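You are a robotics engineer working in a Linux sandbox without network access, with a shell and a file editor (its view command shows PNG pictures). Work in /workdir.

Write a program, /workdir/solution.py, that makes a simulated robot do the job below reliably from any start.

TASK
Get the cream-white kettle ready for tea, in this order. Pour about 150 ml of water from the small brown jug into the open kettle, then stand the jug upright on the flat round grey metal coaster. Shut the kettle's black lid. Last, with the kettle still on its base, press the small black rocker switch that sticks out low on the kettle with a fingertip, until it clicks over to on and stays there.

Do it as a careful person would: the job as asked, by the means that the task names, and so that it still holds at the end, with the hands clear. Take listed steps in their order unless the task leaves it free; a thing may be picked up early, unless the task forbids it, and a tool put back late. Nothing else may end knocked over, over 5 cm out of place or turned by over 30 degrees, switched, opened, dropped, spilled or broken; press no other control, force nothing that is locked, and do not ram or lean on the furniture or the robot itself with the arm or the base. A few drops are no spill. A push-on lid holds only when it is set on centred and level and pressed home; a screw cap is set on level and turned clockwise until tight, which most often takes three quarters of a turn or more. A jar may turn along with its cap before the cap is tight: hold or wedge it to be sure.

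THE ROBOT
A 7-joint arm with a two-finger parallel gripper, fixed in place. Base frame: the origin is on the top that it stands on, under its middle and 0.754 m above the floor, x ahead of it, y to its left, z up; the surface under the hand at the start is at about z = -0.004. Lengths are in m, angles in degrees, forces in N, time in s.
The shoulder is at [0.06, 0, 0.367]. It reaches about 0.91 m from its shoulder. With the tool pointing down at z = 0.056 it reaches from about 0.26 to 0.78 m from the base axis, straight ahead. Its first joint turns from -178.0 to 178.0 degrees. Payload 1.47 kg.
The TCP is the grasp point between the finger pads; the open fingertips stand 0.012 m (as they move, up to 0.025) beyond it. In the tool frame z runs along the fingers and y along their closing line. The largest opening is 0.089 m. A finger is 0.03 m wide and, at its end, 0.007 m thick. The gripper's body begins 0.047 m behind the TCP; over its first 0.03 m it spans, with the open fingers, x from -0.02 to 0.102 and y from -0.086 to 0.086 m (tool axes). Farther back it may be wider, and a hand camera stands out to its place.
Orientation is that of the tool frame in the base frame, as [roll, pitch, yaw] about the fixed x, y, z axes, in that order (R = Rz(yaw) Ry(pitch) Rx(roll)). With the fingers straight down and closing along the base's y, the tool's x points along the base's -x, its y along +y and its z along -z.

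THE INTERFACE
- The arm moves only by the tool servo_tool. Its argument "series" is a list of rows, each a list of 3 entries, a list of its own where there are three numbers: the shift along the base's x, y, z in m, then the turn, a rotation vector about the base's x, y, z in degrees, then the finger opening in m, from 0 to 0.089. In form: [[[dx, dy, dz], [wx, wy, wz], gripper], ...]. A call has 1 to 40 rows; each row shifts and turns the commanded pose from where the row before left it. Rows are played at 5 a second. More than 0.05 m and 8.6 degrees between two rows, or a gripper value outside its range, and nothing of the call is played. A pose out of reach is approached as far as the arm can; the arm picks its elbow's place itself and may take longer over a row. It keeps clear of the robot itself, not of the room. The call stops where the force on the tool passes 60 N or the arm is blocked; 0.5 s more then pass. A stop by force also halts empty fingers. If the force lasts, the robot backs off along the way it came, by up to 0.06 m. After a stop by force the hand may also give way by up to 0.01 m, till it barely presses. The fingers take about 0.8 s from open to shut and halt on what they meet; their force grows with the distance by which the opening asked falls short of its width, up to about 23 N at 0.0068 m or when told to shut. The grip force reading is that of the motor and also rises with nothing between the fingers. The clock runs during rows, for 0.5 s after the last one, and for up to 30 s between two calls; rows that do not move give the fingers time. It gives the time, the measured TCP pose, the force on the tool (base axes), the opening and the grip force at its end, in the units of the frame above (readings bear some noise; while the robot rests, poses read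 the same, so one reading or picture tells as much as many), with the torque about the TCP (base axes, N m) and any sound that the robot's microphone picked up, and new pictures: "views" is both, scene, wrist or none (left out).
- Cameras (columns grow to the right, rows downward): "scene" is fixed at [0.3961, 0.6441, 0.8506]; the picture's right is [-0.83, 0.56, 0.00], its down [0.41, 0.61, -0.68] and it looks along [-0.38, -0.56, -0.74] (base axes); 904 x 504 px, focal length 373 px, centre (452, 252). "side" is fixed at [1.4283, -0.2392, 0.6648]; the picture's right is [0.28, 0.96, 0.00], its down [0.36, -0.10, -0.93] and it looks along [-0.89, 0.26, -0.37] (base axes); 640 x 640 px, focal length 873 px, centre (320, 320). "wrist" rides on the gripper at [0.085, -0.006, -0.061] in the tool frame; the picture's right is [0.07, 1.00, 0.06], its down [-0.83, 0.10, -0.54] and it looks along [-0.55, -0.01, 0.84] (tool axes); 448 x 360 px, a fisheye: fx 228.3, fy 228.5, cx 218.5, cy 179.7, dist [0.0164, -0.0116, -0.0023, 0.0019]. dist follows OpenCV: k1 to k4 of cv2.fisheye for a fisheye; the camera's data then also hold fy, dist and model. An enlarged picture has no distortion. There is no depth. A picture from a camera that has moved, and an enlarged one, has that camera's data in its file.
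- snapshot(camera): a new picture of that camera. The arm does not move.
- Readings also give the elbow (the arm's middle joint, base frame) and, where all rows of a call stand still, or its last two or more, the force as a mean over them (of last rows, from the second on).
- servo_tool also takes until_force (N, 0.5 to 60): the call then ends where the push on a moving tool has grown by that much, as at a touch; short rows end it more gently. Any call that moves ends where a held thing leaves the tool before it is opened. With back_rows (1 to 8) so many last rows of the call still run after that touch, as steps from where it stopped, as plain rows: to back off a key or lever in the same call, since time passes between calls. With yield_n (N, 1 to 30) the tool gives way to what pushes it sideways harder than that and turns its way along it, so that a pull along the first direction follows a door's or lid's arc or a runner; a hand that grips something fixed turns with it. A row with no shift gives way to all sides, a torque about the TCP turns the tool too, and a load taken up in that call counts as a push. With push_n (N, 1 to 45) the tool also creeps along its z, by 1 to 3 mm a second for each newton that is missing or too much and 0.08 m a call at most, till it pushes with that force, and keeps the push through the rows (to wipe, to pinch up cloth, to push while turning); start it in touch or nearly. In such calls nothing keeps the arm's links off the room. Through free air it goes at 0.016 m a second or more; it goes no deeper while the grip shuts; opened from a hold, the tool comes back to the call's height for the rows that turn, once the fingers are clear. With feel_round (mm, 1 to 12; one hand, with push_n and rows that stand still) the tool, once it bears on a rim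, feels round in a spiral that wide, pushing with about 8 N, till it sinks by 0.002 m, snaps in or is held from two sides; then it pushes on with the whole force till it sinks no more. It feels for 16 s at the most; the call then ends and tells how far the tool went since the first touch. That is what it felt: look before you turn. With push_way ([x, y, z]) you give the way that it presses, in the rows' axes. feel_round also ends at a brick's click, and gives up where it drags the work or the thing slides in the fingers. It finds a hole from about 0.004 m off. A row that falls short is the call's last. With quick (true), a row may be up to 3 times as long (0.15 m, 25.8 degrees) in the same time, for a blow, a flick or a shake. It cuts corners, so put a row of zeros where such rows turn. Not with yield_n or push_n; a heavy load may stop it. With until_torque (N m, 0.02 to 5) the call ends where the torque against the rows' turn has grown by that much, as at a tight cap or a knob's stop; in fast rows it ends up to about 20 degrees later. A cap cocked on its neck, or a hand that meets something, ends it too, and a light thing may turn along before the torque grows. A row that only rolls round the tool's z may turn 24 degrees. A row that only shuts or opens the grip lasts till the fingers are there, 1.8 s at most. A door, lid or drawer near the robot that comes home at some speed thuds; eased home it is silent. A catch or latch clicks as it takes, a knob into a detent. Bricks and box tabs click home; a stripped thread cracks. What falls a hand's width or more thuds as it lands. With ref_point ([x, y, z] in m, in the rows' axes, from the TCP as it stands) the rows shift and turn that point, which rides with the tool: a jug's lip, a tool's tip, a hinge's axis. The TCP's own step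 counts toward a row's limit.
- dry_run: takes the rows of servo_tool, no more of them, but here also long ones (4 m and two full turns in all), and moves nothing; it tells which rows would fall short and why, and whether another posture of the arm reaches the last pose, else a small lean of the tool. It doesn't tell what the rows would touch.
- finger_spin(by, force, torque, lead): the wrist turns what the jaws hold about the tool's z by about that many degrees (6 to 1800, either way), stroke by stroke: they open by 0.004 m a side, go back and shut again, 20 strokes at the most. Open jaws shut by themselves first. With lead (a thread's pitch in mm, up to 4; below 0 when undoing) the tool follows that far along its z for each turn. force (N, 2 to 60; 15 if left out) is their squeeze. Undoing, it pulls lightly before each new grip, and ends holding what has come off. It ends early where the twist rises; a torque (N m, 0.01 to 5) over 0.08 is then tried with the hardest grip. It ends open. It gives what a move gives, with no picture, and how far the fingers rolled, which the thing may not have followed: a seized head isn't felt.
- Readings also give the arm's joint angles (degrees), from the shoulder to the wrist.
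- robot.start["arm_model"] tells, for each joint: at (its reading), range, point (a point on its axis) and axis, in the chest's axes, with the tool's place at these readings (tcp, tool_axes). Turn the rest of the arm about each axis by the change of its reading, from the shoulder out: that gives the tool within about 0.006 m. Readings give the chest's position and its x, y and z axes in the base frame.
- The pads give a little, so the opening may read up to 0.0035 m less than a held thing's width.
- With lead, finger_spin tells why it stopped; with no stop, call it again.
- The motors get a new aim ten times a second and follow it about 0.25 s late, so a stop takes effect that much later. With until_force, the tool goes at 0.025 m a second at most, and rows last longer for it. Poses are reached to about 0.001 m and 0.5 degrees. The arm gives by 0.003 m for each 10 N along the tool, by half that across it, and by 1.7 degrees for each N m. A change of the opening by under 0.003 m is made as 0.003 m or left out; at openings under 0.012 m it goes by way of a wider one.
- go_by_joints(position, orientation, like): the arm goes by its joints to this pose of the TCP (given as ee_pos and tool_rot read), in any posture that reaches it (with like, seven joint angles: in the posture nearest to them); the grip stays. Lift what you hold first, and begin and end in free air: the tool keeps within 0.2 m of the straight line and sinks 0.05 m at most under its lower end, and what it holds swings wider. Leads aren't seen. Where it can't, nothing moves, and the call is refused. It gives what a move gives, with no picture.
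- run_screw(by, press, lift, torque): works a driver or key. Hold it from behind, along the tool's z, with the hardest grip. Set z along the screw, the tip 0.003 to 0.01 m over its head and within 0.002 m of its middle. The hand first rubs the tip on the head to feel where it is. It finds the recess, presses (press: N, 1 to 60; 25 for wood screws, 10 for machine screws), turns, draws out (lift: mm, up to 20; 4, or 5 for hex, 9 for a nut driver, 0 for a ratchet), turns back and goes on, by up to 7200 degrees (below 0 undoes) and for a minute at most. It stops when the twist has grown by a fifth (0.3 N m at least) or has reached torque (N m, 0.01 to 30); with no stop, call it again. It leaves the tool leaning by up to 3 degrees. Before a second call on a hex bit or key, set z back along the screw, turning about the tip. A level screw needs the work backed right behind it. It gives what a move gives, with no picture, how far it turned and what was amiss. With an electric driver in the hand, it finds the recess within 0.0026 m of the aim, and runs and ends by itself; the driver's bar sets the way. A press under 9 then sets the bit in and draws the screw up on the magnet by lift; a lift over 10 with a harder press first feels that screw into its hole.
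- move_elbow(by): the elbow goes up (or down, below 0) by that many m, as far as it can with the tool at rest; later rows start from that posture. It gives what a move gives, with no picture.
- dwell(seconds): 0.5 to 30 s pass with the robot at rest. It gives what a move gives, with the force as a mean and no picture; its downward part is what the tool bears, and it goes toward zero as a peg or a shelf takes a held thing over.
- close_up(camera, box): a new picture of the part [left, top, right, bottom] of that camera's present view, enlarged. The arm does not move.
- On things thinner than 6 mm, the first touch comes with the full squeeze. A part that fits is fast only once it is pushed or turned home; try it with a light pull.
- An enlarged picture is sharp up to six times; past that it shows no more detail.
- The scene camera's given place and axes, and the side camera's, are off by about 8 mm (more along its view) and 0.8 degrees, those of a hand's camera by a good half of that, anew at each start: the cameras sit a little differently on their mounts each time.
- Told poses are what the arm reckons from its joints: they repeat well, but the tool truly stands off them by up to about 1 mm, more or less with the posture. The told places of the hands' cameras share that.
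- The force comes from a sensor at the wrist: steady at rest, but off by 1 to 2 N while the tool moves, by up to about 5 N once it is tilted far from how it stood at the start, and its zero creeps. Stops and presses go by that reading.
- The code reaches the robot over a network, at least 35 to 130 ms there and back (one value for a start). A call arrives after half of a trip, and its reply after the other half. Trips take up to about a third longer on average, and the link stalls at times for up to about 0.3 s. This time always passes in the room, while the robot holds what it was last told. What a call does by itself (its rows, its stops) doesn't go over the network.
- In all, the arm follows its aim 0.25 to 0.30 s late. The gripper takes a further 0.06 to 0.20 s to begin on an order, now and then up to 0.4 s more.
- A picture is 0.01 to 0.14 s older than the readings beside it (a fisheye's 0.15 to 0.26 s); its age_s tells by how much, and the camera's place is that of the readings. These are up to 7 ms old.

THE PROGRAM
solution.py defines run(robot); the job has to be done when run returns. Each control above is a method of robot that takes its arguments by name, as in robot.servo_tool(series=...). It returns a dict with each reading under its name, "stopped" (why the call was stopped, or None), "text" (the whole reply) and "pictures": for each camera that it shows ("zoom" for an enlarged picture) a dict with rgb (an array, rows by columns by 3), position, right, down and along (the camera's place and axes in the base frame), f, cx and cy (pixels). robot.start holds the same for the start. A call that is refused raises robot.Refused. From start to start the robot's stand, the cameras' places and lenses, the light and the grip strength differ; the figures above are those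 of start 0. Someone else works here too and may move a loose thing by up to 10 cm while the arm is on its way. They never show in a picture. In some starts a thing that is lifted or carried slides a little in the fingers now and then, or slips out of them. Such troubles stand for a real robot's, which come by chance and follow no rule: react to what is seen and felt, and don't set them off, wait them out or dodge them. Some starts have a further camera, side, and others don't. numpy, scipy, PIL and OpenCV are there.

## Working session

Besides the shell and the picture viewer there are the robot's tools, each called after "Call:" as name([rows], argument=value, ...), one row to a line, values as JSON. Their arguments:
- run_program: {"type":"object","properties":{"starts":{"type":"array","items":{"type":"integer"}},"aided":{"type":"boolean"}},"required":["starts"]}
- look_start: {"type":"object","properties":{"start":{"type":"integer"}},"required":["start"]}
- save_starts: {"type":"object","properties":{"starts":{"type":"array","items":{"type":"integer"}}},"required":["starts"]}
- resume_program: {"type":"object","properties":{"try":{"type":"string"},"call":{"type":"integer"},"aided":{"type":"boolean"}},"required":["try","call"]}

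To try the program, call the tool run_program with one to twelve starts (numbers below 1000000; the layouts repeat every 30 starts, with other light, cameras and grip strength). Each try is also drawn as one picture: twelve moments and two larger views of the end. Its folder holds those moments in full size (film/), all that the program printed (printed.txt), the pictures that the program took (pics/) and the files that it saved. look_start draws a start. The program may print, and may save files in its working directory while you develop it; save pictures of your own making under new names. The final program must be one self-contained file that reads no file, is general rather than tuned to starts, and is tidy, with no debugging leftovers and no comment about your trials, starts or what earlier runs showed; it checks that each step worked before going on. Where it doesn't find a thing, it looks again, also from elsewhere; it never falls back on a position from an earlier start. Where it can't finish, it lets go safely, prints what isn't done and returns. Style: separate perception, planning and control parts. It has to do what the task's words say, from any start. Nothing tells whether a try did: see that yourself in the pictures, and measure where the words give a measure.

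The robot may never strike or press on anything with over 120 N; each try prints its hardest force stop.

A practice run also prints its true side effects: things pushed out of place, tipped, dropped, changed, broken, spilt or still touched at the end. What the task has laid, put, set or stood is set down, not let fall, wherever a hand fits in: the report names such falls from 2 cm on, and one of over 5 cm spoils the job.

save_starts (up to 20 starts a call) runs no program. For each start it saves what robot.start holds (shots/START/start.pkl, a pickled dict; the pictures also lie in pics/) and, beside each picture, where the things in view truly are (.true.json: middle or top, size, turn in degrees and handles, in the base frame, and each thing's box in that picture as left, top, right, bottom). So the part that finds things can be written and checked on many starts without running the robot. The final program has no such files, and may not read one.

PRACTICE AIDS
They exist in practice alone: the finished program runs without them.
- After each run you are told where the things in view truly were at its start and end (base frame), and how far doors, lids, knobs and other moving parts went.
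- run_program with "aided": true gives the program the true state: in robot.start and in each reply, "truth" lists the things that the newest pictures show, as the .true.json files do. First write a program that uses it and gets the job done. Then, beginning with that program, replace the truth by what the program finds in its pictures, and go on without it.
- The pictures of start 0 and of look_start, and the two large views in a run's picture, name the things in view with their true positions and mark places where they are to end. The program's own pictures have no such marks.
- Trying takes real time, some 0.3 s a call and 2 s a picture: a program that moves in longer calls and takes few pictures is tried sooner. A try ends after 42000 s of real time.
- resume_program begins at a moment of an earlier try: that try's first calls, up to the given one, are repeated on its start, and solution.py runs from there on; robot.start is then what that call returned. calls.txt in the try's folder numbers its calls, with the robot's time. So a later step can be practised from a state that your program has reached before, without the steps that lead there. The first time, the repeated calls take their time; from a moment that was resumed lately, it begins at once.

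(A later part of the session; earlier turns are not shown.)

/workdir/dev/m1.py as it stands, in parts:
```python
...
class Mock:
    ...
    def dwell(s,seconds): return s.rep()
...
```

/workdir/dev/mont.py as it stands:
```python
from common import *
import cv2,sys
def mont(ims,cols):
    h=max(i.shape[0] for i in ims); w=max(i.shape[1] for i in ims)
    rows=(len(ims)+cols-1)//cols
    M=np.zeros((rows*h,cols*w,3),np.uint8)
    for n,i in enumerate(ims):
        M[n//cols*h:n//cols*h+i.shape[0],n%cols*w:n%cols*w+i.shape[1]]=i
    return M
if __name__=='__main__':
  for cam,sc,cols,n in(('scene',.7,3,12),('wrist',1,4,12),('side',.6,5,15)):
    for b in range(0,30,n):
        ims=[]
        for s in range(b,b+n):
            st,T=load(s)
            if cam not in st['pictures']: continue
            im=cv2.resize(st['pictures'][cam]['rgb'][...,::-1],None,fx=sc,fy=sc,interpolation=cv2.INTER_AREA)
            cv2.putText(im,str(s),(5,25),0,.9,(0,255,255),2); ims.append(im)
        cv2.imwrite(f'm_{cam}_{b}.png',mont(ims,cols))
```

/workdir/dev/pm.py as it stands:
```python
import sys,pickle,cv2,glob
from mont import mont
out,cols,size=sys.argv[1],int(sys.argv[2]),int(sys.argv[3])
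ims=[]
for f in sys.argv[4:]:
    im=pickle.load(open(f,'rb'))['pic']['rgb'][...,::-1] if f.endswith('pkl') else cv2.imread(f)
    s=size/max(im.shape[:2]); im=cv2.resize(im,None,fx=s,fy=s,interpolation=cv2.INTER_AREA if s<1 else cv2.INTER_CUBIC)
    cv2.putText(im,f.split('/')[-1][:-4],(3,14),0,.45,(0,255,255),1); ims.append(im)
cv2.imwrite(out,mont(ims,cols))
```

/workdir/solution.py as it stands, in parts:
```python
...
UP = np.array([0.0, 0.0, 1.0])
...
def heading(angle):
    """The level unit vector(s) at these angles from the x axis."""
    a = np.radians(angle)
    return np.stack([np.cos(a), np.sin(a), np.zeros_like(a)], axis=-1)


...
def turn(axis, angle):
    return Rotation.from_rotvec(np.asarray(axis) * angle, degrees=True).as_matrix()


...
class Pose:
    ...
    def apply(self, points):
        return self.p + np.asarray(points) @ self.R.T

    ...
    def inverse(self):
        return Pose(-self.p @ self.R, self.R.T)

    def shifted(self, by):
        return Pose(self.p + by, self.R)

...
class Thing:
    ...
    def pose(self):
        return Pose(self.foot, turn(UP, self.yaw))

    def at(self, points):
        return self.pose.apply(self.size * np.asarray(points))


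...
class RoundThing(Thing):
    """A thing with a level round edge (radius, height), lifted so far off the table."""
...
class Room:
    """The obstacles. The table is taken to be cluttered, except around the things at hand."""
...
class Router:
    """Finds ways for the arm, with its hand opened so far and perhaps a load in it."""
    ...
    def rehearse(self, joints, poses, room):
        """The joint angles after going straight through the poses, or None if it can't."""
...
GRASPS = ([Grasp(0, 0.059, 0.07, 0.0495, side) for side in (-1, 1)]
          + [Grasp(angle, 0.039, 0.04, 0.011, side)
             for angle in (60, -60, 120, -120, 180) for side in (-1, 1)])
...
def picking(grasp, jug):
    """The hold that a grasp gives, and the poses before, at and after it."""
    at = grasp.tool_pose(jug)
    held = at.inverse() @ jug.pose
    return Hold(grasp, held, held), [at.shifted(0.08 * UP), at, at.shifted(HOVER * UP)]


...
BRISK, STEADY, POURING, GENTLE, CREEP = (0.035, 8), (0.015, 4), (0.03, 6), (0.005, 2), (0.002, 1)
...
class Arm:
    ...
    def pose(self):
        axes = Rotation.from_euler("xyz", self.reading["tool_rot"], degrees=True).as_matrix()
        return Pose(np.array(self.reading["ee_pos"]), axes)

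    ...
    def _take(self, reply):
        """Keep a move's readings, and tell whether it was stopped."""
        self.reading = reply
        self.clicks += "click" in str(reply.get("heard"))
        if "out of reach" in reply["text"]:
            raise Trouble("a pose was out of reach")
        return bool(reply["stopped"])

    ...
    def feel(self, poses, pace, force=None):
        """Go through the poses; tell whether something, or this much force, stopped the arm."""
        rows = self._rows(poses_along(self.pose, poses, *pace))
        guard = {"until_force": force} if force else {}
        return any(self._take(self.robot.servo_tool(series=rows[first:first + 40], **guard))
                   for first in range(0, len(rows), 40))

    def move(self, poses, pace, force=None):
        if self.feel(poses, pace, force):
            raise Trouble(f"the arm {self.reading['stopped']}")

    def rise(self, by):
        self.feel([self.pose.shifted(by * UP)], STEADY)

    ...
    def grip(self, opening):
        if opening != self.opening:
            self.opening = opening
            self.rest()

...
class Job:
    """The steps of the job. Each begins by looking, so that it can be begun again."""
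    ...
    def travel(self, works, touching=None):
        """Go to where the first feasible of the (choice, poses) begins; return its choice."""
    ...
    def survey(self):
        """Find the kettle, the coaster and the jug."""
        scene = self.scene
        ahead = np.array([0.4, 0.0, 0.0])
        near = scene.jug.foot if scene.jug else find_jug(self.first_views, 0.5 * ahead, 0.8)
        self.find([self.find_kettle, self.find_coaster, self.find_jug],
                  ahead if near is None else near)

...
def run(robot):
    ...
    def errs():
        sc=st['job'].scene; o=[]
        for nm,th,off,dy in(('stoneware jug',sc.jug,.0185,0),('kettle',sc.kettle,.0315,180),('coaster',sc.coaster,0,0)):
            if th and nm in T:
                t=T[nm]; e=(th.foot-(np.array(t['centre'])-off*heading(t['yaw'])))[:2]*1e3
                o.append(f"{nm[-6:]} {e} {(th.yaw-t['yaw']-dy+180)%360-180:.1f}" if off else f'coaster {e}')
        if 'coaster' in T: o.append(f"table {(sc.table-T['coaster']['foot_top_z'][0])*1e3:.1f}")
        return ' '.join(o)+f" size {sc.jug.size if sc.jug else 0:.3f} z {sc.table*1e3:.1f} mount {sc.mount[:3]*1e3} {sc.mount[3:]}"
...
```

```bash
cd /workdir && for r in runs/007*; do echo "== $r"; grep -v "^  *[0-9]" $r/printed.txt | cut -c1-150 | head -14; done | head -60; ls runs/007_start0 | tr '\n' ' '
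```

```text
== runs/007_start0
W empty 26.3 [0.17, 0.26, -0.33] [-0.03, 0.04, 0.01]
shut 27.9 inhand [0.0001 0.0399 0.0322] 175.0 0 0.0497 [0.7, -0.1, 0.5]
W full 32.8 [-0.03, -0.06, -7.35] [0.05, 0.34, 0.01]
lift 32.8 inhand [-0.0007  0.0399  0.0322] 175.0 0 0.0497 [-0.1, -0.1, -7.3]
up 36.7 inhand [0.0001 0.0402 0.032 ] 175.0 0 0.0497 [-0.1, 0.5, -7.6]
t0 43.8 inhand [0.0007 0.0403 0.0323] 85.0 1 0.0497 [0.0, 0.2, -7.2]
W before 50.8 [2.2, 0.42, -7.4] [0.07, 0.24, 0.23]
t42 50.8 inhand [0.0007 0.0403 0.0321] 85.0 42 0.0497 [2.2, 0.3, -7.3]
TILT 74.51895909871713
took 56.6
W after 60.2 [1.74, 0.6, -6.41] [0.02, 0.19, 0.19]
u42 60.2 inhand [0.0003 0.0405 0.0319] 85.0 41 0.0493 [1.7, 0.7, -6.2]
u0 63.7 inhand [0.0006 0.041  0.0318] 85.0 1 0.0493 [-0.4, 0.3, -6.2]
c1 70.3 inhand [-0.0001  0.041   0.0317] 85.0 2 0.0493 [0.1, 0.7, -6.6]
== runs/007_start1
W empty 24.6 [-0.07, -0.06, 0.01] [0.01, -0.02, 0.0]
shut 26.1 inhand [-0.      0.0404  0.0324] 117.0 0 0.0495 [-0.3, 0.4, 0.0]
W full 31.2 [-0.18, 0.07, -3.71] [0.17, 0.09, -0.01]
lift 31.2 inhand [-0.      0.0398  0.0319] 117.0 0 0.0495 [-0.1, 0.1, -3.7]
up 34.8 inhand [-0.0004  0.0402  0.0312] 117.0 0 0.0495 [0.4, 0.1, -3.5]
t0 41.4 inhand [0.0006 0.0402 0.032 ] 44.0 0 0.0495 [0.0, -0.1, -3.4]
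W before 48.4 [0.06, -1.12, -4.91] [0.21, -0.12, 0.12]
t42 48.4 inhand [0.0007 0.0397 0.0317] 44.0 42 0.0495 [0.1, -1.2, -4.8]
TILT 72.25305041734556
took 54.3
W after 57.8 [0.09, -0.97, -4.13] [0.17, -0.13, 0.09]
u42 57.8 inhand [0.     0.0397 0.0319] 44.0 42 0.0495 [0.1, -0.8, -4.2]
u0 61.3 inhand [0.     0.0402 0.0323] 44.0 0 0.0495 [0.0, 0.2, -2.4]
c1 68.1 inhand [-0.0002  0.0406  0.0316] 44.0 0 0.0495 [0.3, 0.2, -2.4]
== runs/007_start11
W empty 26.5 [-0.19, -0.02, 0.02] [0.0, -0.03, 0.01]
shut 28.7 inhand [-0.0002  0.0399  0.0324] -144.0 0 0.0496 [-4.7, -1.2, 12.4]
W full 33.5 [-0.19, -0.06, -5.78] [-0.17, 0.2, -0.01]
lift 33.5 inhand [0.0006 0.0404 0.0322] -144.0 0 0.0496 [-0.2, 0.0, -5.8]
up 37.2 inhand [-0.0001  0.041   0.033 ] -144.0 0 0.0496 [-0.1, -0.1, -6.1]
t0 44.2 inhand [-0.0003  0.0402  0.0322] 131.0 1 0.0496 [0.0, 0.1, -5.6]
W before 51.3 [-0.32, -0.11, -5.7] [0.07, -0.02, -0.02]
t42 51.3 inhand [0.0002 0.0402 0.0334] 131.0 41 0.0496 [-0.3, -0.1, -5.7]
TILT 75.7209675714019
took 57.2
W after 60.7 [-0.35, -0.28, -4.08] [0.06, -0.05, -0.04]
u42 60.7 inhand [0.0004 0.0404 0.0326] 131.0 42 0.0496 [-0.4, -0.4, -4.0]
u0 64.2 inhand [0.0001 0.0406 0.0332] 131.0 1 0.0496 [-0.4, -0.1, -4.0]
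c1 70.2 inhand [-0.0002  0.0406  0.0329] 131.0 1 0.0496 [-0.1, -0.1, -4.1]
== runs/007_start2
W empty 26.6 [-0.36, 0.05, 0.45] [-0.01, -0.06, 0.01]
shut 28.1 inhand [-0.0005  0.0407  0.0318] 157.0 0 0.0496 [-0.1, -0.3, 0.4]
W full 33.1 [-0.42, -0.06, -6.85] [0.15, 0.25, -0.01]
lift 33.1 inhand [-0.0002  0.0403  0.0319] 157.0 0 0.0496 [-0.5, -0.1, -6.9]
up 37.0 inhand [0.0002 0.0402 0.0318] 157.0 0 0.0496 [-0.3, 0.1, -6.7]
t0 44.8 inhand [-0.0007  0.0402  0.0322] 50.0 0 0.0496 [0.0, 0.1, -6.4]
W before 51.8 [-0.14, 0.1, -6.8] [0.04, -0.12, 0.04]
t42 51.8 inhand [-0.0003  0.0399  0.0323] 49.0 42 0.0496 [-0.2, 0.1, -6.8]
TILT 81.88121768836687
took 57.6
W after 61.2 [-0.4, -0.05, -4.88] [0.03, -0.11, 0.04]
u42 61.2 inhand [-0.0011  0.04    0.0324] 50.0 43 0.0496 [-0.4, -0.1, -4.9]
u0 64.6 inhand [-0.0008  0.0405  0.032 ] 49.0 0 0.0496 [-0.4, -0.1, -4.8]
c1 70.8 inhand [-0.0006  0.0391  0.032 ] 49.0 0 0.0496 [-0.2, -0.2, -4.7]
00_survey.pkl 01_kettle.pkl 02_coaster.pkl 03_jug0.pkl 04_jug1.pkl 05_jug2.pkl 06_pre.pkl 07_at.pkl 08_shut.pkl 09_lift.pkl 10_up.pkl 11_t0.pkl 12_t42.pkl 13_u42.pkl 14_u0.pkl 15_c1.pkl 16_c2.pkl 17_c3.pkl 18_post.pkl 19_post1.pkl 20_post2.pkl 21_lid0.pkl 22_lid75.pkl 23_lid65.pkl 24_lid55.pkl 25_lid45.pkl 26_lidd.pkl 27_lidq.pkl 28_sw0.pkl 29_sw1.pkl 30_sw3.pkl calls.txt film film.png log.pk pics printed.txt solution.py 
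```

```bash
cd /workdir && for r in runs/007*; do echo -n "$r: "; for f in 00_survey 12_t42 13_u42 14_u0 15_c1 17_c3 18_post 20_post2 21_lid0 27_lidq; do [ -f $r/$f.pkl ] && echo -n "$(date -r $r/$f.pkl +%H:%M:%S) "; done; echo; done; nproc; cat dev/sol_aid1.py | head -70
```

```text
runs/007_start0: 03:45:11 03:46:47 04:01:07 04:03:55 04:08:54 04:12:11 04:21:16 04:23:12 04:26:39 04:31:36 
runs/007_start1: 03:45:08 03:46:40 03:54:49 03:55:01 03:55:31 03:55:46 03:56:21 03:56:30 03:56:44 03:57:54 
runs/007_start11: 03:46:30 03:50:29 04:03:23 04:06:02 04:10:25 04:13:37 04:22:32 04:23:31 04:23:41 04:24:33 
runs/007_start2: 03:44:44 03:46:13 03:54:30 03:54:42 03:55:01 03:55:15 03:55:47 03:55:54 03:56:06 03:57:03 
runs/007_start26: 03:46:36 03:48:54 03:58:38 03:58:51 03:59:11 03:59:25 03:59:57 04:00:04 04:00:16 04:01:07 
runs/007_start6: 03:46:36 03:48:25 03:57:31 03:57:44 03:58:37 03:58:57 03:59:29 03:59:38 03:59:50 04:00:40 
runs/007_start8: 03:46:13 03:48:31 03:59:58 04:00:11 04:00:36 04:01:04 04:01:38 04:01:47 04:02:00 04:03:01 
runs/007_start9: 03:45:13 03:47:11 04:01:41 04:04:24 04:09:04 04:12:18 04:21:18 04:23:30 04:26:38 04:31:55 
2
import numpy as np, pickle, cv2, time
from scipy.spatial.transform import Rotation as Rot
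def unit(v): v=np.asarray(v,float); return v/np.linalg.norm(v)
def frame(z,x):
    z=unit(z); x=np.asarray(x,float); x=unit(x-z*(x@z)); return np.column_stack([x,np.cross(z,x),z])
def rot(axis,deg): return Rot.from_rotvec(unit(axis)*np.radians(deg)).as_matrix()
def hd(deg): return np.array([np.cos(np.radians(deg)),np.sin(np.radians(deg)),0.])
UP=np.array([0,0,1.])
class Arm:
    def __init__(s,robot):
        s.r=robot; s.last=robot.start; s.grip=0.089; s.log=[]; s.n=0
        s.truth={t['name']:t for t in robot.start.get('truth',[])}
    def upd(s,r):
        if 'ee_pos' in r: s.last=r
        for t in r.get('truth',[]) or []: s.truth[t['name']]=t
        return r
    @property
    def p(s): return np.array(s.last['ee_pos'])
    @property
    def R(s): return Rot.from_euler('xyz',s.last['tool_rot'],degrees=True).as_matrix()
    def move(s,p=None,R=None,grip=None,step=0.03,turn=6,hold=0,**kw):
        p=s.p if p is None else np.asarray(p); R=s.R if R is None else R
        if grip is not None: s.grip=grip
        d=p-s.p; w=Rot.from_matrix(R@s.R.T).as_rotvec(degrees=True)
        n=int(max(1,np.ceil(np.linalg.norm(d)/step),np.ceil(np.linalg.norm(w)/turn)))
        rows=[[list(d/n),list(w/n),s.grip]]*n+[[[0,0,0],[0,0,0],s.grip]]*hold
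        while rows:
            r=s.upd(s.r.servo_tool(series=rows[:40],**kw)); rows=rows[40:]
            if r['stopped']: print('STOP',r['stopped']); break
        return r
    def show(s,tag=''):
        l=s.last; print(tag,'t',l['clock'],l['ee_pos'],l['tool_rot'],'F',l['contact_force'],'T',l['ft_torque'],'w',l['gripper_width'],l['finger_force'],'q',l['joint angles'])
    def snap(s,cam,tag,box=None):
        r=s.r.snapshot(camera=cam) if box is None else s.r.close_up(camera=cam,box=[int(b) for b in box])
        s.upd(r); pic=list(r['pictures'].values())[0]
        pickle.dump(dict(pic=pic,truth=dict(s.truth),p=s.p,R=s.R),open(f'{s.n:02d}_{tag}.pkl','wb')); s.n+=1
        return pic
    def zoom(s,cam,P,half,tag):
        c=s.r.start['pictures'][cam] if 'pictures' in s.r.start and cam in s.r.start['pictures'] else None
        if c is None:
            if not hasattr(s,'cams'): s.cams={}
            if cam not in s.cams: s.cams[cam]=s.snap(cam,'full')
            c=s.cams[cam]
        d=np.asarray(P)-c['position']; z=d@c['along']
        u=c['cx']+c['f']*(d@c['right'])/z; v=c['cy']+c['f']*(d@c['down'])/z; h=c['f']*half/z
        H,W=c['rgb'].shape[:2]
        return s.snap(cam,tag,[max(0,u-h),max(0,v-h),min(W,u+h),min(H,v+h)])
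class Kin:
    def __init__(s,start):
        m=start['arm_model']; o=np.array(start['chest position'])
        s.q0=np.array(m['at']); s.pt=np.array(m['point'])+o; s.ax=np.array([unit(a) for a in m['axis']])
        s.tcp=np.array(m['tcp'])+o; s.R0=np.array(m['tool_axes']).T; s.lim=np.array(m['range'])
    def fk(s,q):
        R=np.eye(3); t=np.zeros(3); P=[]; A=[]
        Rs=Rot.from_rotvec(s.ax*np.radians(np.asarray(q)-s.q0)[:,None]).as_matrix()
        for i in range(7):
            P.append(R@s.pt[i]+t); A.append(R@s.ax[i])
            t=t+R@(s.pt[i]-Rs[i]@s.pt[i]); R=R@Rs[i]
        return R@s.tcp+t,R@s.R0,np.array(P),np.array(A)
    def ik(s,p,R,seed,pull=0.2):
        q=np.array(seed,float)
        for it in range(60):
            p1,R1,P,A=s.fk(q)
            e=np.r_[p-p1,0.3*Rot.from_matrix(R@R1.T).as_rotvec()]
            J=np.vstack([np.cross(A,p1-P).T,0.3*A.T])
            Ji=J.T@np.linalg.inv(J@J.T+1e-4*np.eye(6))
            dq=np.degrees(Ji@e)
            if it<30: dq+=pull*(np.eye(7)-Ji@J)@(np.array([0,0,1,0,0,0,0])*(seed-q))
            elif np.linalg.norm(e)<1e-4: break
            q=np.clip(q+dq*min(1,20/max(abs(dq).max(),1e-9)),s.lim[:,0]+3,s.lim[:,1]-3)
```

```bash
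cd /workdir && cat > dev/x_grasp.py <<'E'

import pickle as _pk, time as _time
DBG=[]
def run(robot):
    global GRIP_HEIGHT
    job=Job(robot); arm=job.arm; sc=job.scene; T={}; out=open('dev.txt','w'); n=[0]
    np.set_printoptions(precision=1,suppress=True,linewidth=220)
    def P(*a): print(f"{arm.reading['clock']:6.1f}",*a,file=out,flush=True)
    def tr(r):
        for t in r.get('truth') or []: T[t['name']]=t
    tr(robot.start)
    def snap(tag):
        arm._take(robot.dwell(seconds=0.5)); r=robot.snapshot(camera='wrist'); tr(r)
        _pk.dump(dict(pic=r['pictures']['wrist'],truth=dict(T),p=arm.pose.p,R=arm.pose.R,w=arm.width,mount=sc.mount.copy(),size=size),open(f'{n[0]:02d}_{tag}.pkl','wb')); n[0]+=1
        t=T['stoneware jug']; return arm.pose.inverse().apply(t['centre'])*1e3,t['tilt']
    job.survey(); size=sc.jug.size
    summary=[]
    for kind,h in [('B',.081),('B',.088),('P',.081),('P',.086)]*2:
        GRIP_HEIGHT=h; snap('x'); t=T['stoneware jug']
        if t['tilt']>5: break
        foot=np.array(t['centre'])-.0185*heading(t['yaw']); foot[2]=t['foot_top_z'][0]
        jug=sc.jug=RoundThing(foot,t['yaw']); tag=f'{kind}{h*1e3:.0f}'
        gs=GRASPS[:2] if kind=='B' else GRASPS[2:]
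        arm.grip(gs[0].opening)
        try:
            g=job.travel(((g,picking(g,jug)[1]) for g in gs),touching='jug')
            hold,(ab,at,up)=picking(g,jug)
            arm.move([at],STEADY); a0,_=snap(tag+'_open'); arm.grip(0.0)
            def rep(s):
                a,tl=snap(tag+'_'+s); P(tag,g.angle,g.side,s,a-a0,tl,arm.width,arm.reading['finger_force'],arm.reading['contact_force']); return a-a0
            a1=rep('shut'); arm.move([up],GENTLE); rep('lift')
            hi=at.shifted(0.05*UP); ax=np.cross(UP,-heading(jug.yaw+g.angle))
            tl=Pose(hi.p+0.02*UP,turn(ax,25)@hi.R)
            arm.move([hi,tl] if Router(job.kinematics,arm.width).rehearse(arm.joints,[hi,tl],Room(sc,['jug'])) is not None else [hi],STEADY); rep('tilt')
            arm.move([hi,at.shifted(0.03*UP)],STEADY); a2=rep('back')
            summary.append(f'{tag}:{np.linalg.norm(a2-a1):.0f}')
            arm.feel([at.shifted(-0.01*UP)],GENTLE,force=3.5); arm.grip(g.opening); arm.rise(0.08)
        except Trouble as e:
            P(tag,'TROUBLE',e); summary.append(tag+':'+str(e)[-30:]); arm.grip(gs[0].opening); arm.rise(0.08)
    print(*summary)
E
cat src/[a-e]_*.py dev/x_grasp.py > solution.py
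```

```text
(no output)
```

Call:
run_program(starts=[0,30,2,12,5,7,10,14], aided=true)

```text
start 0: the program ran to its end; ended at 187 s after 169 calls; force stops 0; side effects: spilled 5 ml or g; something was spilt; picture: runs/010_start0/film.png
truly, at the start (base frame, m): stoneware jug middle [0.536, 0.195, 0.052], turned 175.0 degrees; kettle middle [0.322, 0.132, 0.11], turned 175.0 degrees; coaster middle [0.563, -0.029, -0.002], turned -172.0 degrees; kettle lid middle [0.299, 0.133, 0.269], turned to 81.8 degrees (shut 0.0, open 82.0); kettle switch middle [0.307, 0.23, 0.035], turned to 0.0 degrees (shut 0.0, open 14.0); vinegar bottle cap middle [0.163, -0.186, 0.19], turned 142.0 degrees; mint cordial bottle cap middle [0.088, -0.325, 0.225], turned 122.0 degrees
truly, at the end (base frame, m): stoneware jug middle [0.507, 0.124, 0.052], turned 164.0 degrees; kettle middle [0.322, 0.132, 0.11], turned 175.0 degrees; coaster middle [0.563, -0.029, -0.002], turned -172.0 degrees; kettle lid middle [0.299, 0.133, 0.269], turned to 81.9 degrees (shut 0.0, open 82.0); kettle switch middle [0.307, 0.23, 0.035], turned to 0.0 degrees (shut 0.0, open 14.0); kettle base middle [0.35, 0.124, 0.008], turned 174.0 degrees; kettle base cord middle [0.239, 0.041, 0.006]; kettle base plug middle [0.138, 0.042, 0.017], turned -176.0 degrees; vinegar bottle cap middle [0.163, -0.186, 0.19], turned 142.0 degrees; vinegar bottle middle [0.163, -0.186, 0.095], turned 142.0 degrees
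truly, parts that move: kettle lid turns from 0 (shut) to 82 (open) degrees: 81.8 at the start, 81.8 to 81.9 on the way, 81.9 at the end; kettle switch turns from 0 (shut) to 14 (open) degrees: 0 at the start, 0 to 0 on the way, 0 at the end
B81:1 B88:2 P81:d pose is now the measured one P86:1 B81:the arm has no clear way there B88:the arm has no clear way there P81:1 P86:1

start 30: the program ran to its end; ended at 252 s after 204 calls; force stops 0; side effects: none; picture: runs/010_start30/film.png
truly, at the start (base frame, m): stoneware jug middle [0.536, 0.196, 0.052], turned 175.0 degrees; kettle middle [0.322, 0.132, 0.11], turned 175.0 degrees; coaster middle [0.563, -0.029, -0.002], turned -172.0 degrees; kettle lid middle [0.299, 0.133, 0.269], turned to 81.8 degrees (shut 0.0, open 82.0); kettle switch middle [0.307, 0.231, 0.035], turned to 0.0 degrees (shut 0.0, open 14.0); vinegar bottle cap middle [0.163, -0.186, 0.19], turned 142.0 degrees
truly, at the end (base frame, m): stoneware jug middle [0.553, 0.199, 0.052], turned 155.0 degrees; kettle middle [0.322, 0.132, 0.11], turned 175.0 degrees; coaster middle [0.563, -0.029, -0.002], turned -172.0 degrees; kettle lid middle [0.299, 0.133, 0.269], turned to 81.8 degrees (shut 0.0, open 82.0); kettle switch middle [0.307, 0.231, 0.035], turned to 0.0 degrees (shut 0.0, open 14.0); kettle base middle [0.35, 0.124, 0.008], turned 174.0 degrees; kettle base cord middle [0.239, 0.041, 0.006]
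truly, parts that move: kettle lid turns from 0 (shut) to 82 (open) degrees: 81.8 at the start, 81.8 to 81.8 on the way, 81.8 at the end; kettle switch turns from 0 (shut) to 14 (open) degrees: 0 at the start, 0 to 0 on the way, 0 at the end
B81:1 B88:1 P81:0 P86:6 B81:1 B88:1 P81:1 P86:29

start 2: the program ran to its end; ended at 225 s after 207 calls; force stops 0; side effects: none; picture: runs/010_start2/film.png
truly, at the start (base frame, m): stoneware jug middle [0.401, -0.332, 0.047], turned 156.0 degrees; kettle middle [0.147, -0.242, 0.105], turned 138.0 degrees; coaster middle [0.258, -0.49, -0.007], turned 129.0 degrees; kettle lid middle [0.13, -0.228, 0.263], turned to 81.8 degrees (shut 0.0, open 82.0); kettle switch middle [0.193, -0.154, 0.029], turned to 0.0 degrees (shut 0.0, open 14.0)
truly, at the end (base frame, m): stoneware jug middle [0.412, -0.339, 0.047], turned 152.0 degrees; kettle middle [0.147, -0.242, 0.105], turned 138.0 degrees; coaster middle [0.258, -0.49, -0.007], turned 129.0 degrees; kettle lid middle [0.13, -0.228, 0.263], turned to 81.8 degrees (shut 0.0, open 82.0); kettle switch middle [0.193, -0.154, 0.029], turned to 0.0 degrees (shut 0.0, open 14.0); kettle base middle [0.171, -0.268, 0.003], turned 138.0 degrees; kettle base cord middle [0.04, -0.261, 0.001]
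truly, parts that move: kettle lid turns from 0 (shut) to 82 (open) degrees: 81.8 at the start, 81.8 to 81.8 on the way, 81.8 at the end; kettle switch turns from 0 (shut) to 14 (open) degrees: 0 at the start, 0 to 0 on the way, 0 at the end
B81:1 B88:0 P81:1 P86:1 B81:0 B88:1 P81:1 P86:0

start 12: the program ran to its end; ended at 241 s after 207 calls; force stops 0; side effects: none; picture: runs/010_start12/film.png
truly, at the start (base frame, m): stoneware jug middle [0.543, 0.174, 0.049], turned -168.0 degrees; kettle middle [0.33, 0.094, 0.107], turned 180.0 degrees; coaster middle [0.592, -0.021, -0.005], turned -177.0 degrees; kettle lid middle [0.308, 0.094, 0.266], turned to 82.0 degrees (shut 0.0, open 82.0); kettle switch middle [0.306, 0.191, 0.032], turned to 0.0 degrees (shut 0.0, open 14.0); vinegar bottle cap middle [0.274, -0.249, 0.187], turned 139.0 degrees
truly, at the end (base frame, m): stoneware jug middle [0.548, 0.175, 0.049], turned 177.0 degrees; kettle middle [0.33, 0.094, 0.107], turned 180.0 degrees; coaster middle [0.592, -0.021, -0.005], turned -177.0 degrees; kettle lid middle [0.308, 0.094, 0.266], turned to 82.0 degrees (shut 0.0, open 82.0); kettle switch middle [0.306, 0.191, 0.032], turned to 0.0 degrees (shut 0.0, open 14.0); kettle base middle [0.358, 0.09, 0.005], turned 180.0 degrees; kettle base cord middle [0.272, 0.021, 0.004]; kettle base plug middle [0.181, 0.043, 0.015], turned 174.0 degrees
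truly, parts that move: kettle lid turns from 0 (shut) to 82 (open) degrees: 82 at the start, 82 to 82 on the way, 82 at the end; kettle switch turns from 0 (shut) to 14 (open) degrees: 0 at the start, 0 to 0 on the way, 0 at the end
B81:15 B88:0 P81:1 P86:0 B81:1 B88:1 P81:0 P86:15

start 5: the program ran to its end; ended at 224 s after 204 calls; force stops 0; side effects: none; picture: runs/010_start5/film.png
truly, at the start (base frame, m): stoneware jug middle [0.554, 0.257, 0.055], turned 172.0 degrees; kettle middle [0.336, 0.157, 0.113], turned -176.0 degrees; coaster middle [0.575, 0.034, 0.001], turned -160.0 degrees; kettle lid middle [0.314, 0.155, 0.272], turned to 81.8 degrees (shut 0.0, open 82.0); kettle switch middle [0.305, 0.252, 0.037], turned to 0.0 degrees (shut 0.0, open 14.0); vinegar bottle cap middle [0.269, -0.163, 0.193], turned 129.0 degrees
truly, at the end (base frame, m): stoneware jug middle [0.568, 0.248, 0.055], turned 145.0 degrees; kettle middle [0.336, 0.157, 0.113], turned -176.0 degrees; coaster middle [0.575, 0.034, 0.001], turned -160.0 degrees; kettle lid middle [0.314, 0.155, 0.272], turned to 81.8 degrees (shut 0.0, open 82.0); kettle switch middle [0.305, 0.252, 0.037], turned to 0.0 degrees (shut 0.0, open 14.0); kettle base middle [0.37, 0.16, 0.011], turned -177.0 degrees; kettle base cord middle [0.29, 0.085, 0.009]; kettle base plug middle [0.189, 0.11, 0.021], turned 166.0 degrees
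truly, parts that move: kettle lid turns from 0 (shut) to 82 (open) degrees: 81.8 at the start, 81.8 to 81.8 on the way, 81.8 at the end; kettle switch turns from 0 (shut) to 14 (open) degrees: 0 at the start, 0 to 0 on the way, 0 at the end
B81:2 B88:1 P81:1 P86:1 B81:1 B88:1 P81:1 P86:0

start 7: the program ran to its end; ended at 230 s after 204 calls; force stops 0; side effects: none; picture: runs/010_start7/film.png
truly, at the start (base frame, m): stoneware jug middle [0.545, 0.201, 0.053], turned -174.0 degrees; kettle middle [0.335, 0.094, 0.111], turned -178.0 degrees; coaster middle [0.576, -0.006, -0.001], turned -176.0 degrees; kettle lid middle [0.312, 0.093, 0.27], turned to 81.8 degrees (shut 0.0, open 82.0); kettle switch middle [0.307, 0.189, 0.035], turned to 0.0 degrees (shut 0.0, open 14.0)
truly, at the end (base frame, m): stoneware jug middle [0.553, 0.206, 0.053], turned 178.0 degrees; kettle middle [0.335, 0.094, 0.111], turned -178.0 degrees; coaster middle [0.576, -0.006, -0.001], turned -176.0 degrees; kettle lid middle [0.312, 0.093, 0.27], turned to 81.8 degrees (shut 0.0, open 82.0); kettle switch middle [0.307, 0.189, 0.035], turned to 0.0 degrees (shut 0.0, open 14.0); kettle base middle [0.362, 0.099, 0.009], turned -178.0 degrees; kettle base cord middle [0.267, -0.002, 0.007]; kettle base plug middle [0.181, -0.021, 0.018], turned -156.0 degrees
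truly, parts that move: kettle lid turns from 0 (shut) to 82 (open) degrees: 81.8 at the start, 81.8 to 81.8 on the way, 81.8 at the end; kettle switch turns from 0 (shut) to 14 (open) degrees: 0 at the start, 0 to 0 on the way, 0 at the end
B81:1 B88:1 P81:0 P86:0 B81:1 B88:1 P81:1 P86:1

start 10: the program ran to its end; ended at 237 s after 204 calls; force stops 0; side effects: none; picture: runs/010_start10/film.png
truly, at the start (base frame, m): stoneware jug middle [0.571, 0.268, 0.052], turned -167.0 degrees; kettle middle [0.333, 0.157, 0.111], turned -170.0 degrees; coaster middle [0.591, 0.077, -0.001], turned -169.0 degrees; kettle lid middle [0.311, 0.152, 0.269], turned to 81.8 degrees (shut 0.0, open 82.0); kettle switch middle [0.292, 0.247, 0.035], turned to 0.0 degrees (shut 0.0, open 14.0)
truly, at the end (base frame, m): stoneware jug middle [0.579, 0.273, 0.052], turned -175.0 degrees; kettle middle [0.333, 0.157, 0.111], turned -170.0 degrees; coaster middle [0.591, 0.077, -0.001], turned -169.0 degrees; kettle lid middle [0.311, 0.152, 0.269], turned to 81.8 degrees (shut 0.0, open 82.0); kettle switch middle [0.292, 0.247, 0.035], turned to 0.0 degrees (shut 0.0, open 14.0); kettle base middle [0.366, 0.164, 0.009], turned -174.0 degrees; kettle base cord middle [0.286, 0.073, 0.007]; kettle base plug middle [0.191, 0.071, 0.018], turned -173.0 degrees
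truly, parts that move: kettle lid turns from 0 (shut) to 82 (open) degrees: 81.8 at the start, 81.8 to 81.8 on the way, 81.8 at the end; kettle switch turns from 0 (shut) to 14 (open) degrees: 0 at the start, 0 to 0 on the way, 0 at the end
B81:1 B88:0 P81:0 P86:0 B81:1 B88:0 P81:0 P86:1

start 14: the program ran to its end; ended at 226 s after 207 calls; force stops 0; side effects: none; picture: runs/010_start14/film.png
truly, at the start (base frame, m): stoneware jug middle [0.549, 0.264, 0.055], turned -161.0 degrees; kettle middle [0.34, 0.154, 0.113], turned -174.0 degrees; coaster middle [0.595, 0.038, 0.001], turned -178.0 degrees; kettle lid middle [0.318, 0.151, 0.272], turned to 81.8 degrees (shut 0.0, open 82.0); kettle switch middle [0.306, 0.248, 0.037], turned to 0.0 degrees (shut 0.0, open 14.0); vinegar bottle cap middle [0.28, -0.155, 0.193], turned 129.0 degrees; mint cordial bottle cap middle [0.137, -0.256, 0.228], turned -160.0 degrees; vinegar bottle middle [0.28, -0.155, 0.098], turned 129.0 degrees
truly, at the end (base frame, m): stoneware jug middle [0.565, 0.266, 0.055], turned -178.0 degrees; kettle middle [0.34, 0.154, 0.113], turned -174.0 degrees; coaster middle [0.595, 0.038, 0.001], turned -178.0 degrees; kettle lid middle [0.318, 0.151, 0.272], turned to 81.8 degrees (shut 0.0, open 82.0); kettle switch middle [0.306, 0.248, 0.037], turned to 0.0 degrees (shut 0.0, open 14.0); kettle base middle [0.375, 0.154, 0.011], turned -176.0 degrees; kettle base cord middle [0.283, 0.077, 0.009]; kettle base plug middle [0.169, 0.095, 0.021], turned 166.0 degrees
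truly, parts that move: kettle lid turns from 0 (shut) to 82 (open) degrees: 81.8 at the start, 81.8 to 81.8 on the way, 81.8 at the end; kettle switch turns from 0 (shut) to 14 (open) degrees: 0 at the start, 0 to 0 on the way, 0 at the end
B81:1 B88:1 P81:1 P86:0 B81:0 B88:1 P81:1 P86:1
```

```bash
cd /workdir; for s in 0 30 12; do echo == $s; cut -c1-130 runs/010_start$s/dev.txt; done; for s in 2 5 7 10 14; do echo == $s; grep "back" runs/010_start$s/dev.txt | head -4; done;  for r in runs/010*; do echo $r $(date -r $r/00_x.pkl +%H:%M:%S) $(date -r $r/dev.txt +%H:%M:%S); done
```

```text
== 0
  37.2 B81 0 -1 shut [-0.5  0.   0.2] 0 0.0497 22.4 [-0.1, 0.3, 0.1]
  40.1 B81 0 -1 lift [-1.3 -0.2  0.2] 1 0.0493 23.1 [0.0, 0.2, -7.2]
  43.8 B81 0 -1 tilt [-0.4 -0.6  0.1] 25 0.0493 22.6 [-0.1, 0.1, -8.0]
  48.1 B81 0 -1 back [-0.9 -0.1  0.9] 1 0.0493 22.9 [0.0, 0.6, -7.6]
  62.5 B88 0 -1 shut [-1.   0.1 -0.2] 0 0.0497 23.5 [-0.6, -0.5, 0.3]
  65.3 B88 0 -1 lift [-0.2 -0.2  0.3] 1 0.0497 23.0 [0.1, 0.5, -7.6]
  69.1 B88 0 -1 tilt [-0.8 -1.1  0.1] 24 0.0497 22.4 [-0.5, 0.6, -8.1]
  72.6 B88 0 -1 back [-0.4 -0.7  1. ] 0 0.0497 23.1 [0.0, 0.7, -7.0]
  88.8 P81 60 -1 shut [-1.8  1.4 -1.8] 4 0.0101 22.5 [-1.4, -1.6, 0.6]
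  91.7 P81 60 -1 lift [-1.5  0.7 -1.8] 6 0.0101 23.3 [-0.2, 0.5, -7.4]
  95.6 P81 60 -1 tilt [-15.2 -31.3  80.5] 0 0.0 17.7 [-1.0, 0.4, -1.4]
  96.1 P81 TROUBLE the arm stopped in row 1: the held thing left the tool; the commanded pose is now the measured one
 115.3 P86 60 1 shut [ 1.4  0.4 -0.3] 1 0.0105 23.2 [-2.4, -0.8, 1.4]
 117.9 P86 60 1 lift [ 0.7  0.1 -0.3] 3 0.0105 22.4 [-0.1, 0.3, -7.2]
 121.6 P86 60 1 tilt [ 1.1  0.4 -0.1] 23 0.0105 23.0 [-1.1, 0.5, -8.5]
 125.3 P86 60 1 back [ 0.8  0.7 -0.4] 2 0.0105 22.8 [-0.5, 0.7, -7.5]
 132.4 B81 TROUBLE the arm has no clear way there
 135.4 B88 TROUBLE the arm has no clear way there
 147.7 P81 60 1 shut [ 1.3 -0.9 -1.9] 4 0.0101 22.4 [-1.4, -1.2, 0.1]
 150.4 P81 60 1 lift [ 1.6 -0.9 -1.7] 6 0.0101 23.0 [-0.1, 0.7, -7.2]
 153.9 P81 60 1 tilt [ 0.8 -0.8 -2.5] 20 0.0101 23.0 [-1.2, 0.2, -8.3]
 157.4 P81 60 1 back [ 0.8 -1.1 -2.4] 5 0.0101 22.9 [-0.3, 0.6, -6.9]
 171.2 P86 60 1 shut [ 1.  -0.7 -0.5] 2 0.0105 23.0 [-2.7, -0.4, 0.4]
 173.9 P86 60 1 lift [ 1.2 -1.3 -1. ] 3 0.0105 23.2 [-0.2, 0.8, -7.3]
 177.6 P86 60 1 tilt [ 1.4 -0.5 -0.5] 23 0.0105 22.3 [-0.7, 0.7, -8.4]
 181.1 P86 60 1 back [ 1.2 -0.  -0.5] 3 0.0105 22.9 [-0.1, 0.5, -7.2]
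== 30
  39.3 B81 0 -1 shut [-1.1  0.3  0. ] 0 0.0497 27.7 [-1.3, 0.1, 0.8]
  42.3 B81 0 -1 lift [-0.5  0.2  0.3] 1 0.0497 28.0 [-0.2, 0.2, -9.6]
  46.3 B81 0 -1 tilt [-0.4  0.4  0.3] 25 0.0497 28.1 [0.5, 0.2, -10.0]
  50.8 B81 0 -1 back [-0.6  1.1  0.6] 0 0.0497 28.1 [-0.1, 0.2, -9.5]
  66.7 B88 0 -1 shut [-0.1 -1.4  0.4] 0 0.0497 28.3 [-0.6, -0.8, -0.1]
  70.5 B88 0 -1 lift [-0.2 -1.1 -0. ] 0 0.0497 28.1 [-0.1, -0.2, -9.9]
  74.5 B88 0 -1 tilt [-0.3 -1.9  1.3] 25 0.0497 27.6 [0.4, 0.3, -10.2]
  78.2 B88 0 -1 back [-0.4 -1.   1. ] 1 0.0497 26.9 [-0.3, -0.3, -9.8]
  96.4 P81 60 -1 shut [-1.   1.4 -2.1] 4 0.01 27.8 [-2.1, -1.0, -0.1]
 100.1 P81 60 -1 lift [-0.6  1.3 -2.8] 6 0.01 28.1 [-0.2, -0.5, -9.7]
 103.9 P81 60 -1 tilt [-0.5  2.2 -2.4] 19 0.01 28.2 [-0.4, 0.4, -9.8]
 107.7 P81 60 -1 back [-0.7  1.6 -1.8] 5 0.01 28.0 [-0.3, -0.1, -9.6]
 123.2 P86 60 -1 shut [-1.6  0.6 -0.2] 1 0.0108 28.5 [-0.8, -0.5, 0.2]
 126.1 P86 60 -1 lift [-1.4  0.7 -0.6] 3 0.0104 28.3 [-0.5, 0.1, -9.8]
 130.2 P86 60 -1 tilt [-1.   0.5 -0.6] 23 0.0104 27.4 [-0.6, 0.2, -9.9]
 134.8 P86 60 -1 back [-1.1 -0.9  5.1] 0 0.0104 27.8 [-0.4, -0.2, -9.8]
 153.3 B81 0 -1 shut [ 0.2  1.  -0.2] 0 0.0497 27.8 [0.4, 0.5, 0.0]
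 156.2 B81 0 -1 lift [-0.7  0.2  0. ] 0 0.0497 27.8 [-0.3, 0.1, -9.6]
 160.2 B81 0 -1 tilt [ 0.3  0.4 -0.1] 25 0.0497 27.6 [0.3, -0.2, -10.2]
 164.0 B81 0 -1 back [-0.3  0.3  0.4] 0 0.0497 28.0 [-0.5, -0.3, -9.7]
 178.8 B88 0 -1 shut [-0.1  0.  -0.1] 0 0.0501 27.7 [-0.9, -1.0, 0.6]
 181.6 B88 0 -1 lift [-0.4 -0.1  0.3] 1 0.0501 27.6 [-0.3, -0.1, -9.6]
 185.6 B88 0 -1 tilt [0.1 0.1 0.7] 25 0.0501 27.6 [0.4, 0.1, -9.8]
 189.3 B88 0 -1 back [ 0.4 -0.9  0. ] 1 0.0501 27.8 [-0.6, 0.0, -9.7]
 207.6 P81 60 -1 shut [-1.7  2.1 -1.8] 5 0.0096 27.6 [-1.4, -1.2, 0.3]
 211.4 P81 60 -1 lift [-1.9  2.7 -1.7] 6 0.0096 28.5 [-0.6, -0.1, -9.5]
 216.0 P81 60 -1 tilt [-1.5  2.4 -2.4] 19 0.0096 28.1 [-0.2, 0.4, -9.7]
 219.8 P81 60 -1 back [-1.5  3.  -2.2] 5 0.0096 28.0 [-0.3, -0.4, -9.5]
 234.8 P86 60 -1 shut [-0.9  0.3 -0.2] 0 0.0112 28.1 [-1.2, -0.7, 0.3]
 237.7 P86 60 -1 lift [-0.6 -1.2 24.6] 1 0.0108 28.3 [0.1, 0.2, 3.2]
 241.7 P86 60 -1 tilt [-0.9 -8.5 28.6] 39 0.0075 27.9 [0.1, 0.5, -9.7]
 245.4 P86 60 -1 back [-1.  -7.7 27.6] 10 0.0075 27.6 [-0.6, -1.3, 2.6]
== 12
  39.7 B81 0 -1 shut [-1.3 -0.8 -0. ] 0 0.0495 24.5 [-0.3, -0.4, 1.1]
  42.6 B81 0 -1 lift [-1.2 -0.7 -0.2] 0 0.0495 24.5 [-0.1, 0.4, -6.9]
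  46.7 B81 0 -1 tilt [-1.4 -4.9 14.8] 37 0.0531 23.5 [0.2, -1.4, -7.2]
  50.4 B81 0 -1 back [-1.4 -5.4 14.6] 12 0.0531 23.5 [-0.2, 0.1, -6.8]
  64.5 B88 0 -1 shut [-0.8 -0.2  0. ] 0 0.0495 24.1 [0.6, 0.5, 0.1]
  68.2 B88 0 -1 lift [-0.7 -0.3 -0.1] 1 0.0495 24.4 [0.0, 0.2, -6.9]
  72.8 B88 0 -1 tilt [-1.2 -0.2  0.1] 25 0.0495 24.1 [0.2, -1.3, -7.2]
  76.8 B88 0 -1 back [-0.9  0.1  0.2] 0 0.0495 24.1 [-0.1, 0.2, -6.8]
  93.9 P81 60 -1 shut [-1.2  1.1 -2.8] 5 0.0099 24.9 [-1.1, -1.2, 0.1]
  97.1 P81 60 -1 lift [-1.7  1.4 -2.6] 6 0.0096 25.1 [0.1, 0.1, -6.9]
 100.9 P81 60 -1 tilt [-1.8  1.8 -1.9] 19 0.0096 24.8 [0.0, -1.0, -6.6]
 104.6 P81 60 -1 back [-1.4  1.6 -2.5] 5 0.0096 24.6 [-0.1, 0.0, -6.7]
 119.0 P86 60 -1 shut [-1.4  0.2 -1.5] 2 0.0106 24.6 [-1.3, -0.8, 0.3]
 121.9 P86 60 -1 lift [-0.8  0.1 -1.2] 3 0.0106 25.1 [-0.1, 0.1, -7.0]
 126.0 P86 60 -1 tilt [-0.8  0.6 -0.6] 22 0.0106 25.2 [0.0, -1.1, -6.7]
 129.7 P86 60 -1 back [-1.2  0.  -1.6] 2 0.0106 24.8 [0.0, 0.2, -6.8]
 146.8 B81 0 -1 shut [-0.1  0.1 -0.2] 0 0.0495 25.0 [0.6, 0.8, 0.2]
 149.7 B81 0 -1 lift [-0.3  0.2 -0.4] 0 0.0495 25.0 [-0.2, 0.4, -6.8]
 153.7 B81 0 -1 tilt [-0.8  0.9  0.6] 25 0.0495 24.9 [-0.2, -1.3, -6.9]
 157.6 B81 0 -1 back [ 0.   0.7 -0.2] 0 0.0495 25.0 [-0.1, 0.1, -6.7]
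 171.8 B88 0 -1 shut [-0.1 -0.2  0.1] 0 0.0495 25.6 [-0.4, -0.2, 0.8]
 174.6 B88 0 -1 lift [-0.8  0.3  0.6] 0 0.0495 24.8 [0.1, 0.2, -6.9]
 178.6 B88 0 -1 tilt [-0.6 -0.7 -0. ] 24 0.0495 25.2 [0.1, -1.4, -7.3]
 182.3 B88 0 -1 back [-0.6 -0.9  0.1] 0 0.0495 24.9 [0.2, 0.1, -6.8]
 199.6 P81 60 -1 shut [-1.2  1.3 -2.9] 5 0.0096 25.0 [-0.7, -1.4, 0.3]
 202.5 P81 60 -1 lift [-1.9  1.9 -2.5] 6 0.0096 24.3 [0.2, 0.0, -6.8]
 206.4 P81 60 -1 tilt [-1.7  2.1 -2.3] 19 0.0096 24.9 [0.1, -1.2, -6.6]
 210.2 P81 60 -1 back [-1.4  1.3 -2.7] 5 0.0096 24.7 [0.0, 0.2, -6.7]
 225.0 P86 60 -1 shut [-0.2 -0.3 -1.5] 3 0.0106 24.9 [-0.6, -1.0, 0.3]
 228.0 P86 60 -1 lift [-0.7 -0.2 -1.8] 4 0.0106 24.7 [0.1, 0.2, -6.8]
 231.7 P86 60 -1 tilt [-1.1 -1.6  7.4] 25 0.0109 25.0 [0.2, -1.3, -6.7]
 235.4 P86 60 -1 back [-0.1 -3.7 12.7] 4 0.0099 24.5 [0.0, 0.3, -6.7]
== 2
  45.8 B81 0 -1 back [ 0.2 -0.9  0.6] 0 0.0496 27.3 [-0.3, 0.2, -6.5]
  69.6 B88 0 -1 back [-0.3 -0.9  0.3] 0 0.0496 27.8 [-0.4, 0.2, -6.5]
  95.6 P81 60 -1 back [-0.4  1.4 -1.8] 5 0.01 27.9 [-0.3, 0.2, -6.3]
 118.4 P86 60 -1 back [-1.1  1.3 -1.2] 3 0.0104 28.5 [-0.3, 0.0, -6.5]
== 5
  46.0 B81 0 -1 back [-0.5  1.3  1.4] 3 0.0487 26.2 [0.0, -0.2, -5.1]
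  68.5 B88 0 -1 back [-1.1 -0.   0.4] 0 0.0497 28.2 [0.1, 0.0, -5.2]
  95.3 P81 60 -1 back [-2.5  1.1 -2.9] 6 0.0096 28.0 [-0.1, -0.2, -5.1]
 118.8 P86 60 -1 back [-1.9  0.3 -1.1] 3 0.0103 27.8 [0.0, -0.1, -5.3]
== 7
  47.6 B81 0 -1 back [-0.7 -0.2  0.1] 0 0.0496 27.1 [0.3, 0.1, -4.8]
  71.5 B88 0 -1 back [-1.  -0.7  0.3] 0 0.0496 27.6 [-0.1, -0.1, -4.7]
  99.4 P81 60 -1 back [-2.   2.2 -2.6] 6 0.0095 27.7 [-0.2, -0.2, -4.7]
 123.2 P86 60 -1 back [-0.4  1.7 -1.7] 3 0.0105 27.8 [0.2, 0.1, -4.5]
== 10
  48.2 B81 0 -1 back [-0.5  0.5 -0.4] 0 0.0497 24.4 [0.1, -0.2, -6.9]
  73.4 B88 0 -1 back [ 0.4 -0.4 -0.2] 0 0.0497 24.8 [-0.3, 0.1, -6.9]
 102.0 P81 60 -1 back [-0.4  1.8 -2.7] 5 0.0099 25.4 [0.0, 0.0, -7.1]
 126.3 P86 60 -1 back [-0.7  1.1 -1.3] 2 0.0104 25.5 [-0.1, -0.1, -7.0]
== 14
  46.1 B81 0 -1 back [0.4 0.2 0.3] 0 0.0497 27.4 [0.3, -0.3, -5.7]
  69.9 B88 0 -1 back [-0.8 -0.4  0.1] 0 0.0497 27.7 [0.5, -0.5, -5.8]
  96.7 P81 60 -1 back [-1.9  2.4 -2.3] 5 0.0096 28.3 [-0.1, -0.5, -5.7]
 120.5 P86 60 -1 back [-1.2  0.5 -0.9] 2 0.0104 28.2 [-0.1, -0.3, -5.6]
runs/010_start0 10:22:47 10:33:04
runs/010_start10 10:22:50 10:30:04
runs/010_start12 10:21:33 10:30:25
runs/010_start14 10:21:27 10:30:19
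runs/010_start2 10:22:48 10:31:25
runs/010_start30 10:22:50 10:33:04
runs/010_start5 10:21:26 10:29:30
runs/010_start7 10:21:29 10:29:22
```

```bash
cd /workdir && cat runs/008_start26/printed.txt | cut -c1-200 | tail -12; for r in runs/007*; do echo "== $r"; grep -i "^sw\|u42\|click" $r/printed.txt | cut -c1-170 | tail -7; done; R=runs/009_start26; ls $R | grep switch; python3 dev/pm.py dev/v.png 3 560 $R/*press_switch.pkl runs/009_start0/*press_switch.pkl runs/010_start30/3[67]*.pkl; ls runs/010_start30 | tail -15 | tr '\n' ' '
```

```text
........................................................................................................................................................................................................
== runs/007_start0
u42 60.2 inhand [0.0003 0.0405 0.0319] 85.0 41 0.0493 [1.7, 0.7, -6.2]
EXTRA 114.8 {'heard': 'click', 'stopped in row 5': 'the force on the tool changed by as much as was asked; the c'}
EXTRA 126.4 {'heard': 'click'}
== runs/007_start1
u42 57.8 inhand [0.     0.0397 0.0319] 44.0 42 0.0495 [0.1, -0.8, -4.2]
EXTRA 116.0 {'heard': 'click', 'stopped in row 9': 'the force on the tool changed by as much as was asked; the c'}
== runs/007_start11
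u42 60.7 inhand [0.0004 0.0404 0.0326] 131.0 42 0.0496 [-0.4, -0.4, -4.0]
EXTRA 117.1 {'heard': 'click', 'stopped in row 8': 'the force on the tool changed by as much as was asked; the c'}
== runs/007_start2
u42 61.2 inhand [-0.0011  0.04    0.0324] 50.0 43 0.0496 [-0.4, -0.1, -4.9]
EXTRA 114.2 {'heard': 'click', 'stopped in row 5': 'the force on the tool changed by as much as was asked; the c'}
== runs/007_start26
u42 59.1 inhand [-0.0008  0.0405  0.0325] 135.0 42 0.0496 [-0.2, -0.2, -2.7]
EXTRA 113.5 {'heard': 'click', 'stopped in row 6': 'the force on the tool changed by as much as was asked; the c'}
== runs/007_start6
u42 61.1 inhand [-0.0003  0.0401  0.0315] 87.0 42 0.0497 [-0.6, -0.5, -5.1]
EXTRA 116.2 {'heard': 'click', 'stopped in row 13': 'the force on the tool changed by as much as was asked; the c'}
EXTRA 128.4 {'heard': 'click'}
== runs/007_start8
u42 61.3 inhand [-0.0012  0.0409  0.0323] 94.0 38 0.0492 [-0.4, -0.1, -4.8]
EXTRA 122.3 {'heard': 'click', 'stopped in row 9': 'the force on the tool changed by as much as was asked; the c'}
EXTRA 134.2 {'heard': 'click'}
== runs/007_start9
u42 62.0 inhand [0.0013 0.04   0.0316] 126.0 42 0.0495 [0.3, 0.1, -4.4]
EXTRA 121.6 {'heard': 'click', 'stopped in row 9': 'the force on the tool changed by as much as was asked; the c'}
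EXTRA 133.3 {'heard': 'click', 'stopped in row 16': 'the force on the tool changed by as much as was asked; the c'}
27_press_switch.pkl
28_press_switch.pkl
40_P81_tilt.pkl 41_P81_back.pkl 42_x.pkl 43_P86_open.pkl 44_P86_shut.pkl 45_P86_lift.pkl 46_P86_tilt.pkl 47_P86_back.pkl calls.txt dev.txt film film.png pics printed.txt solution.py 
```

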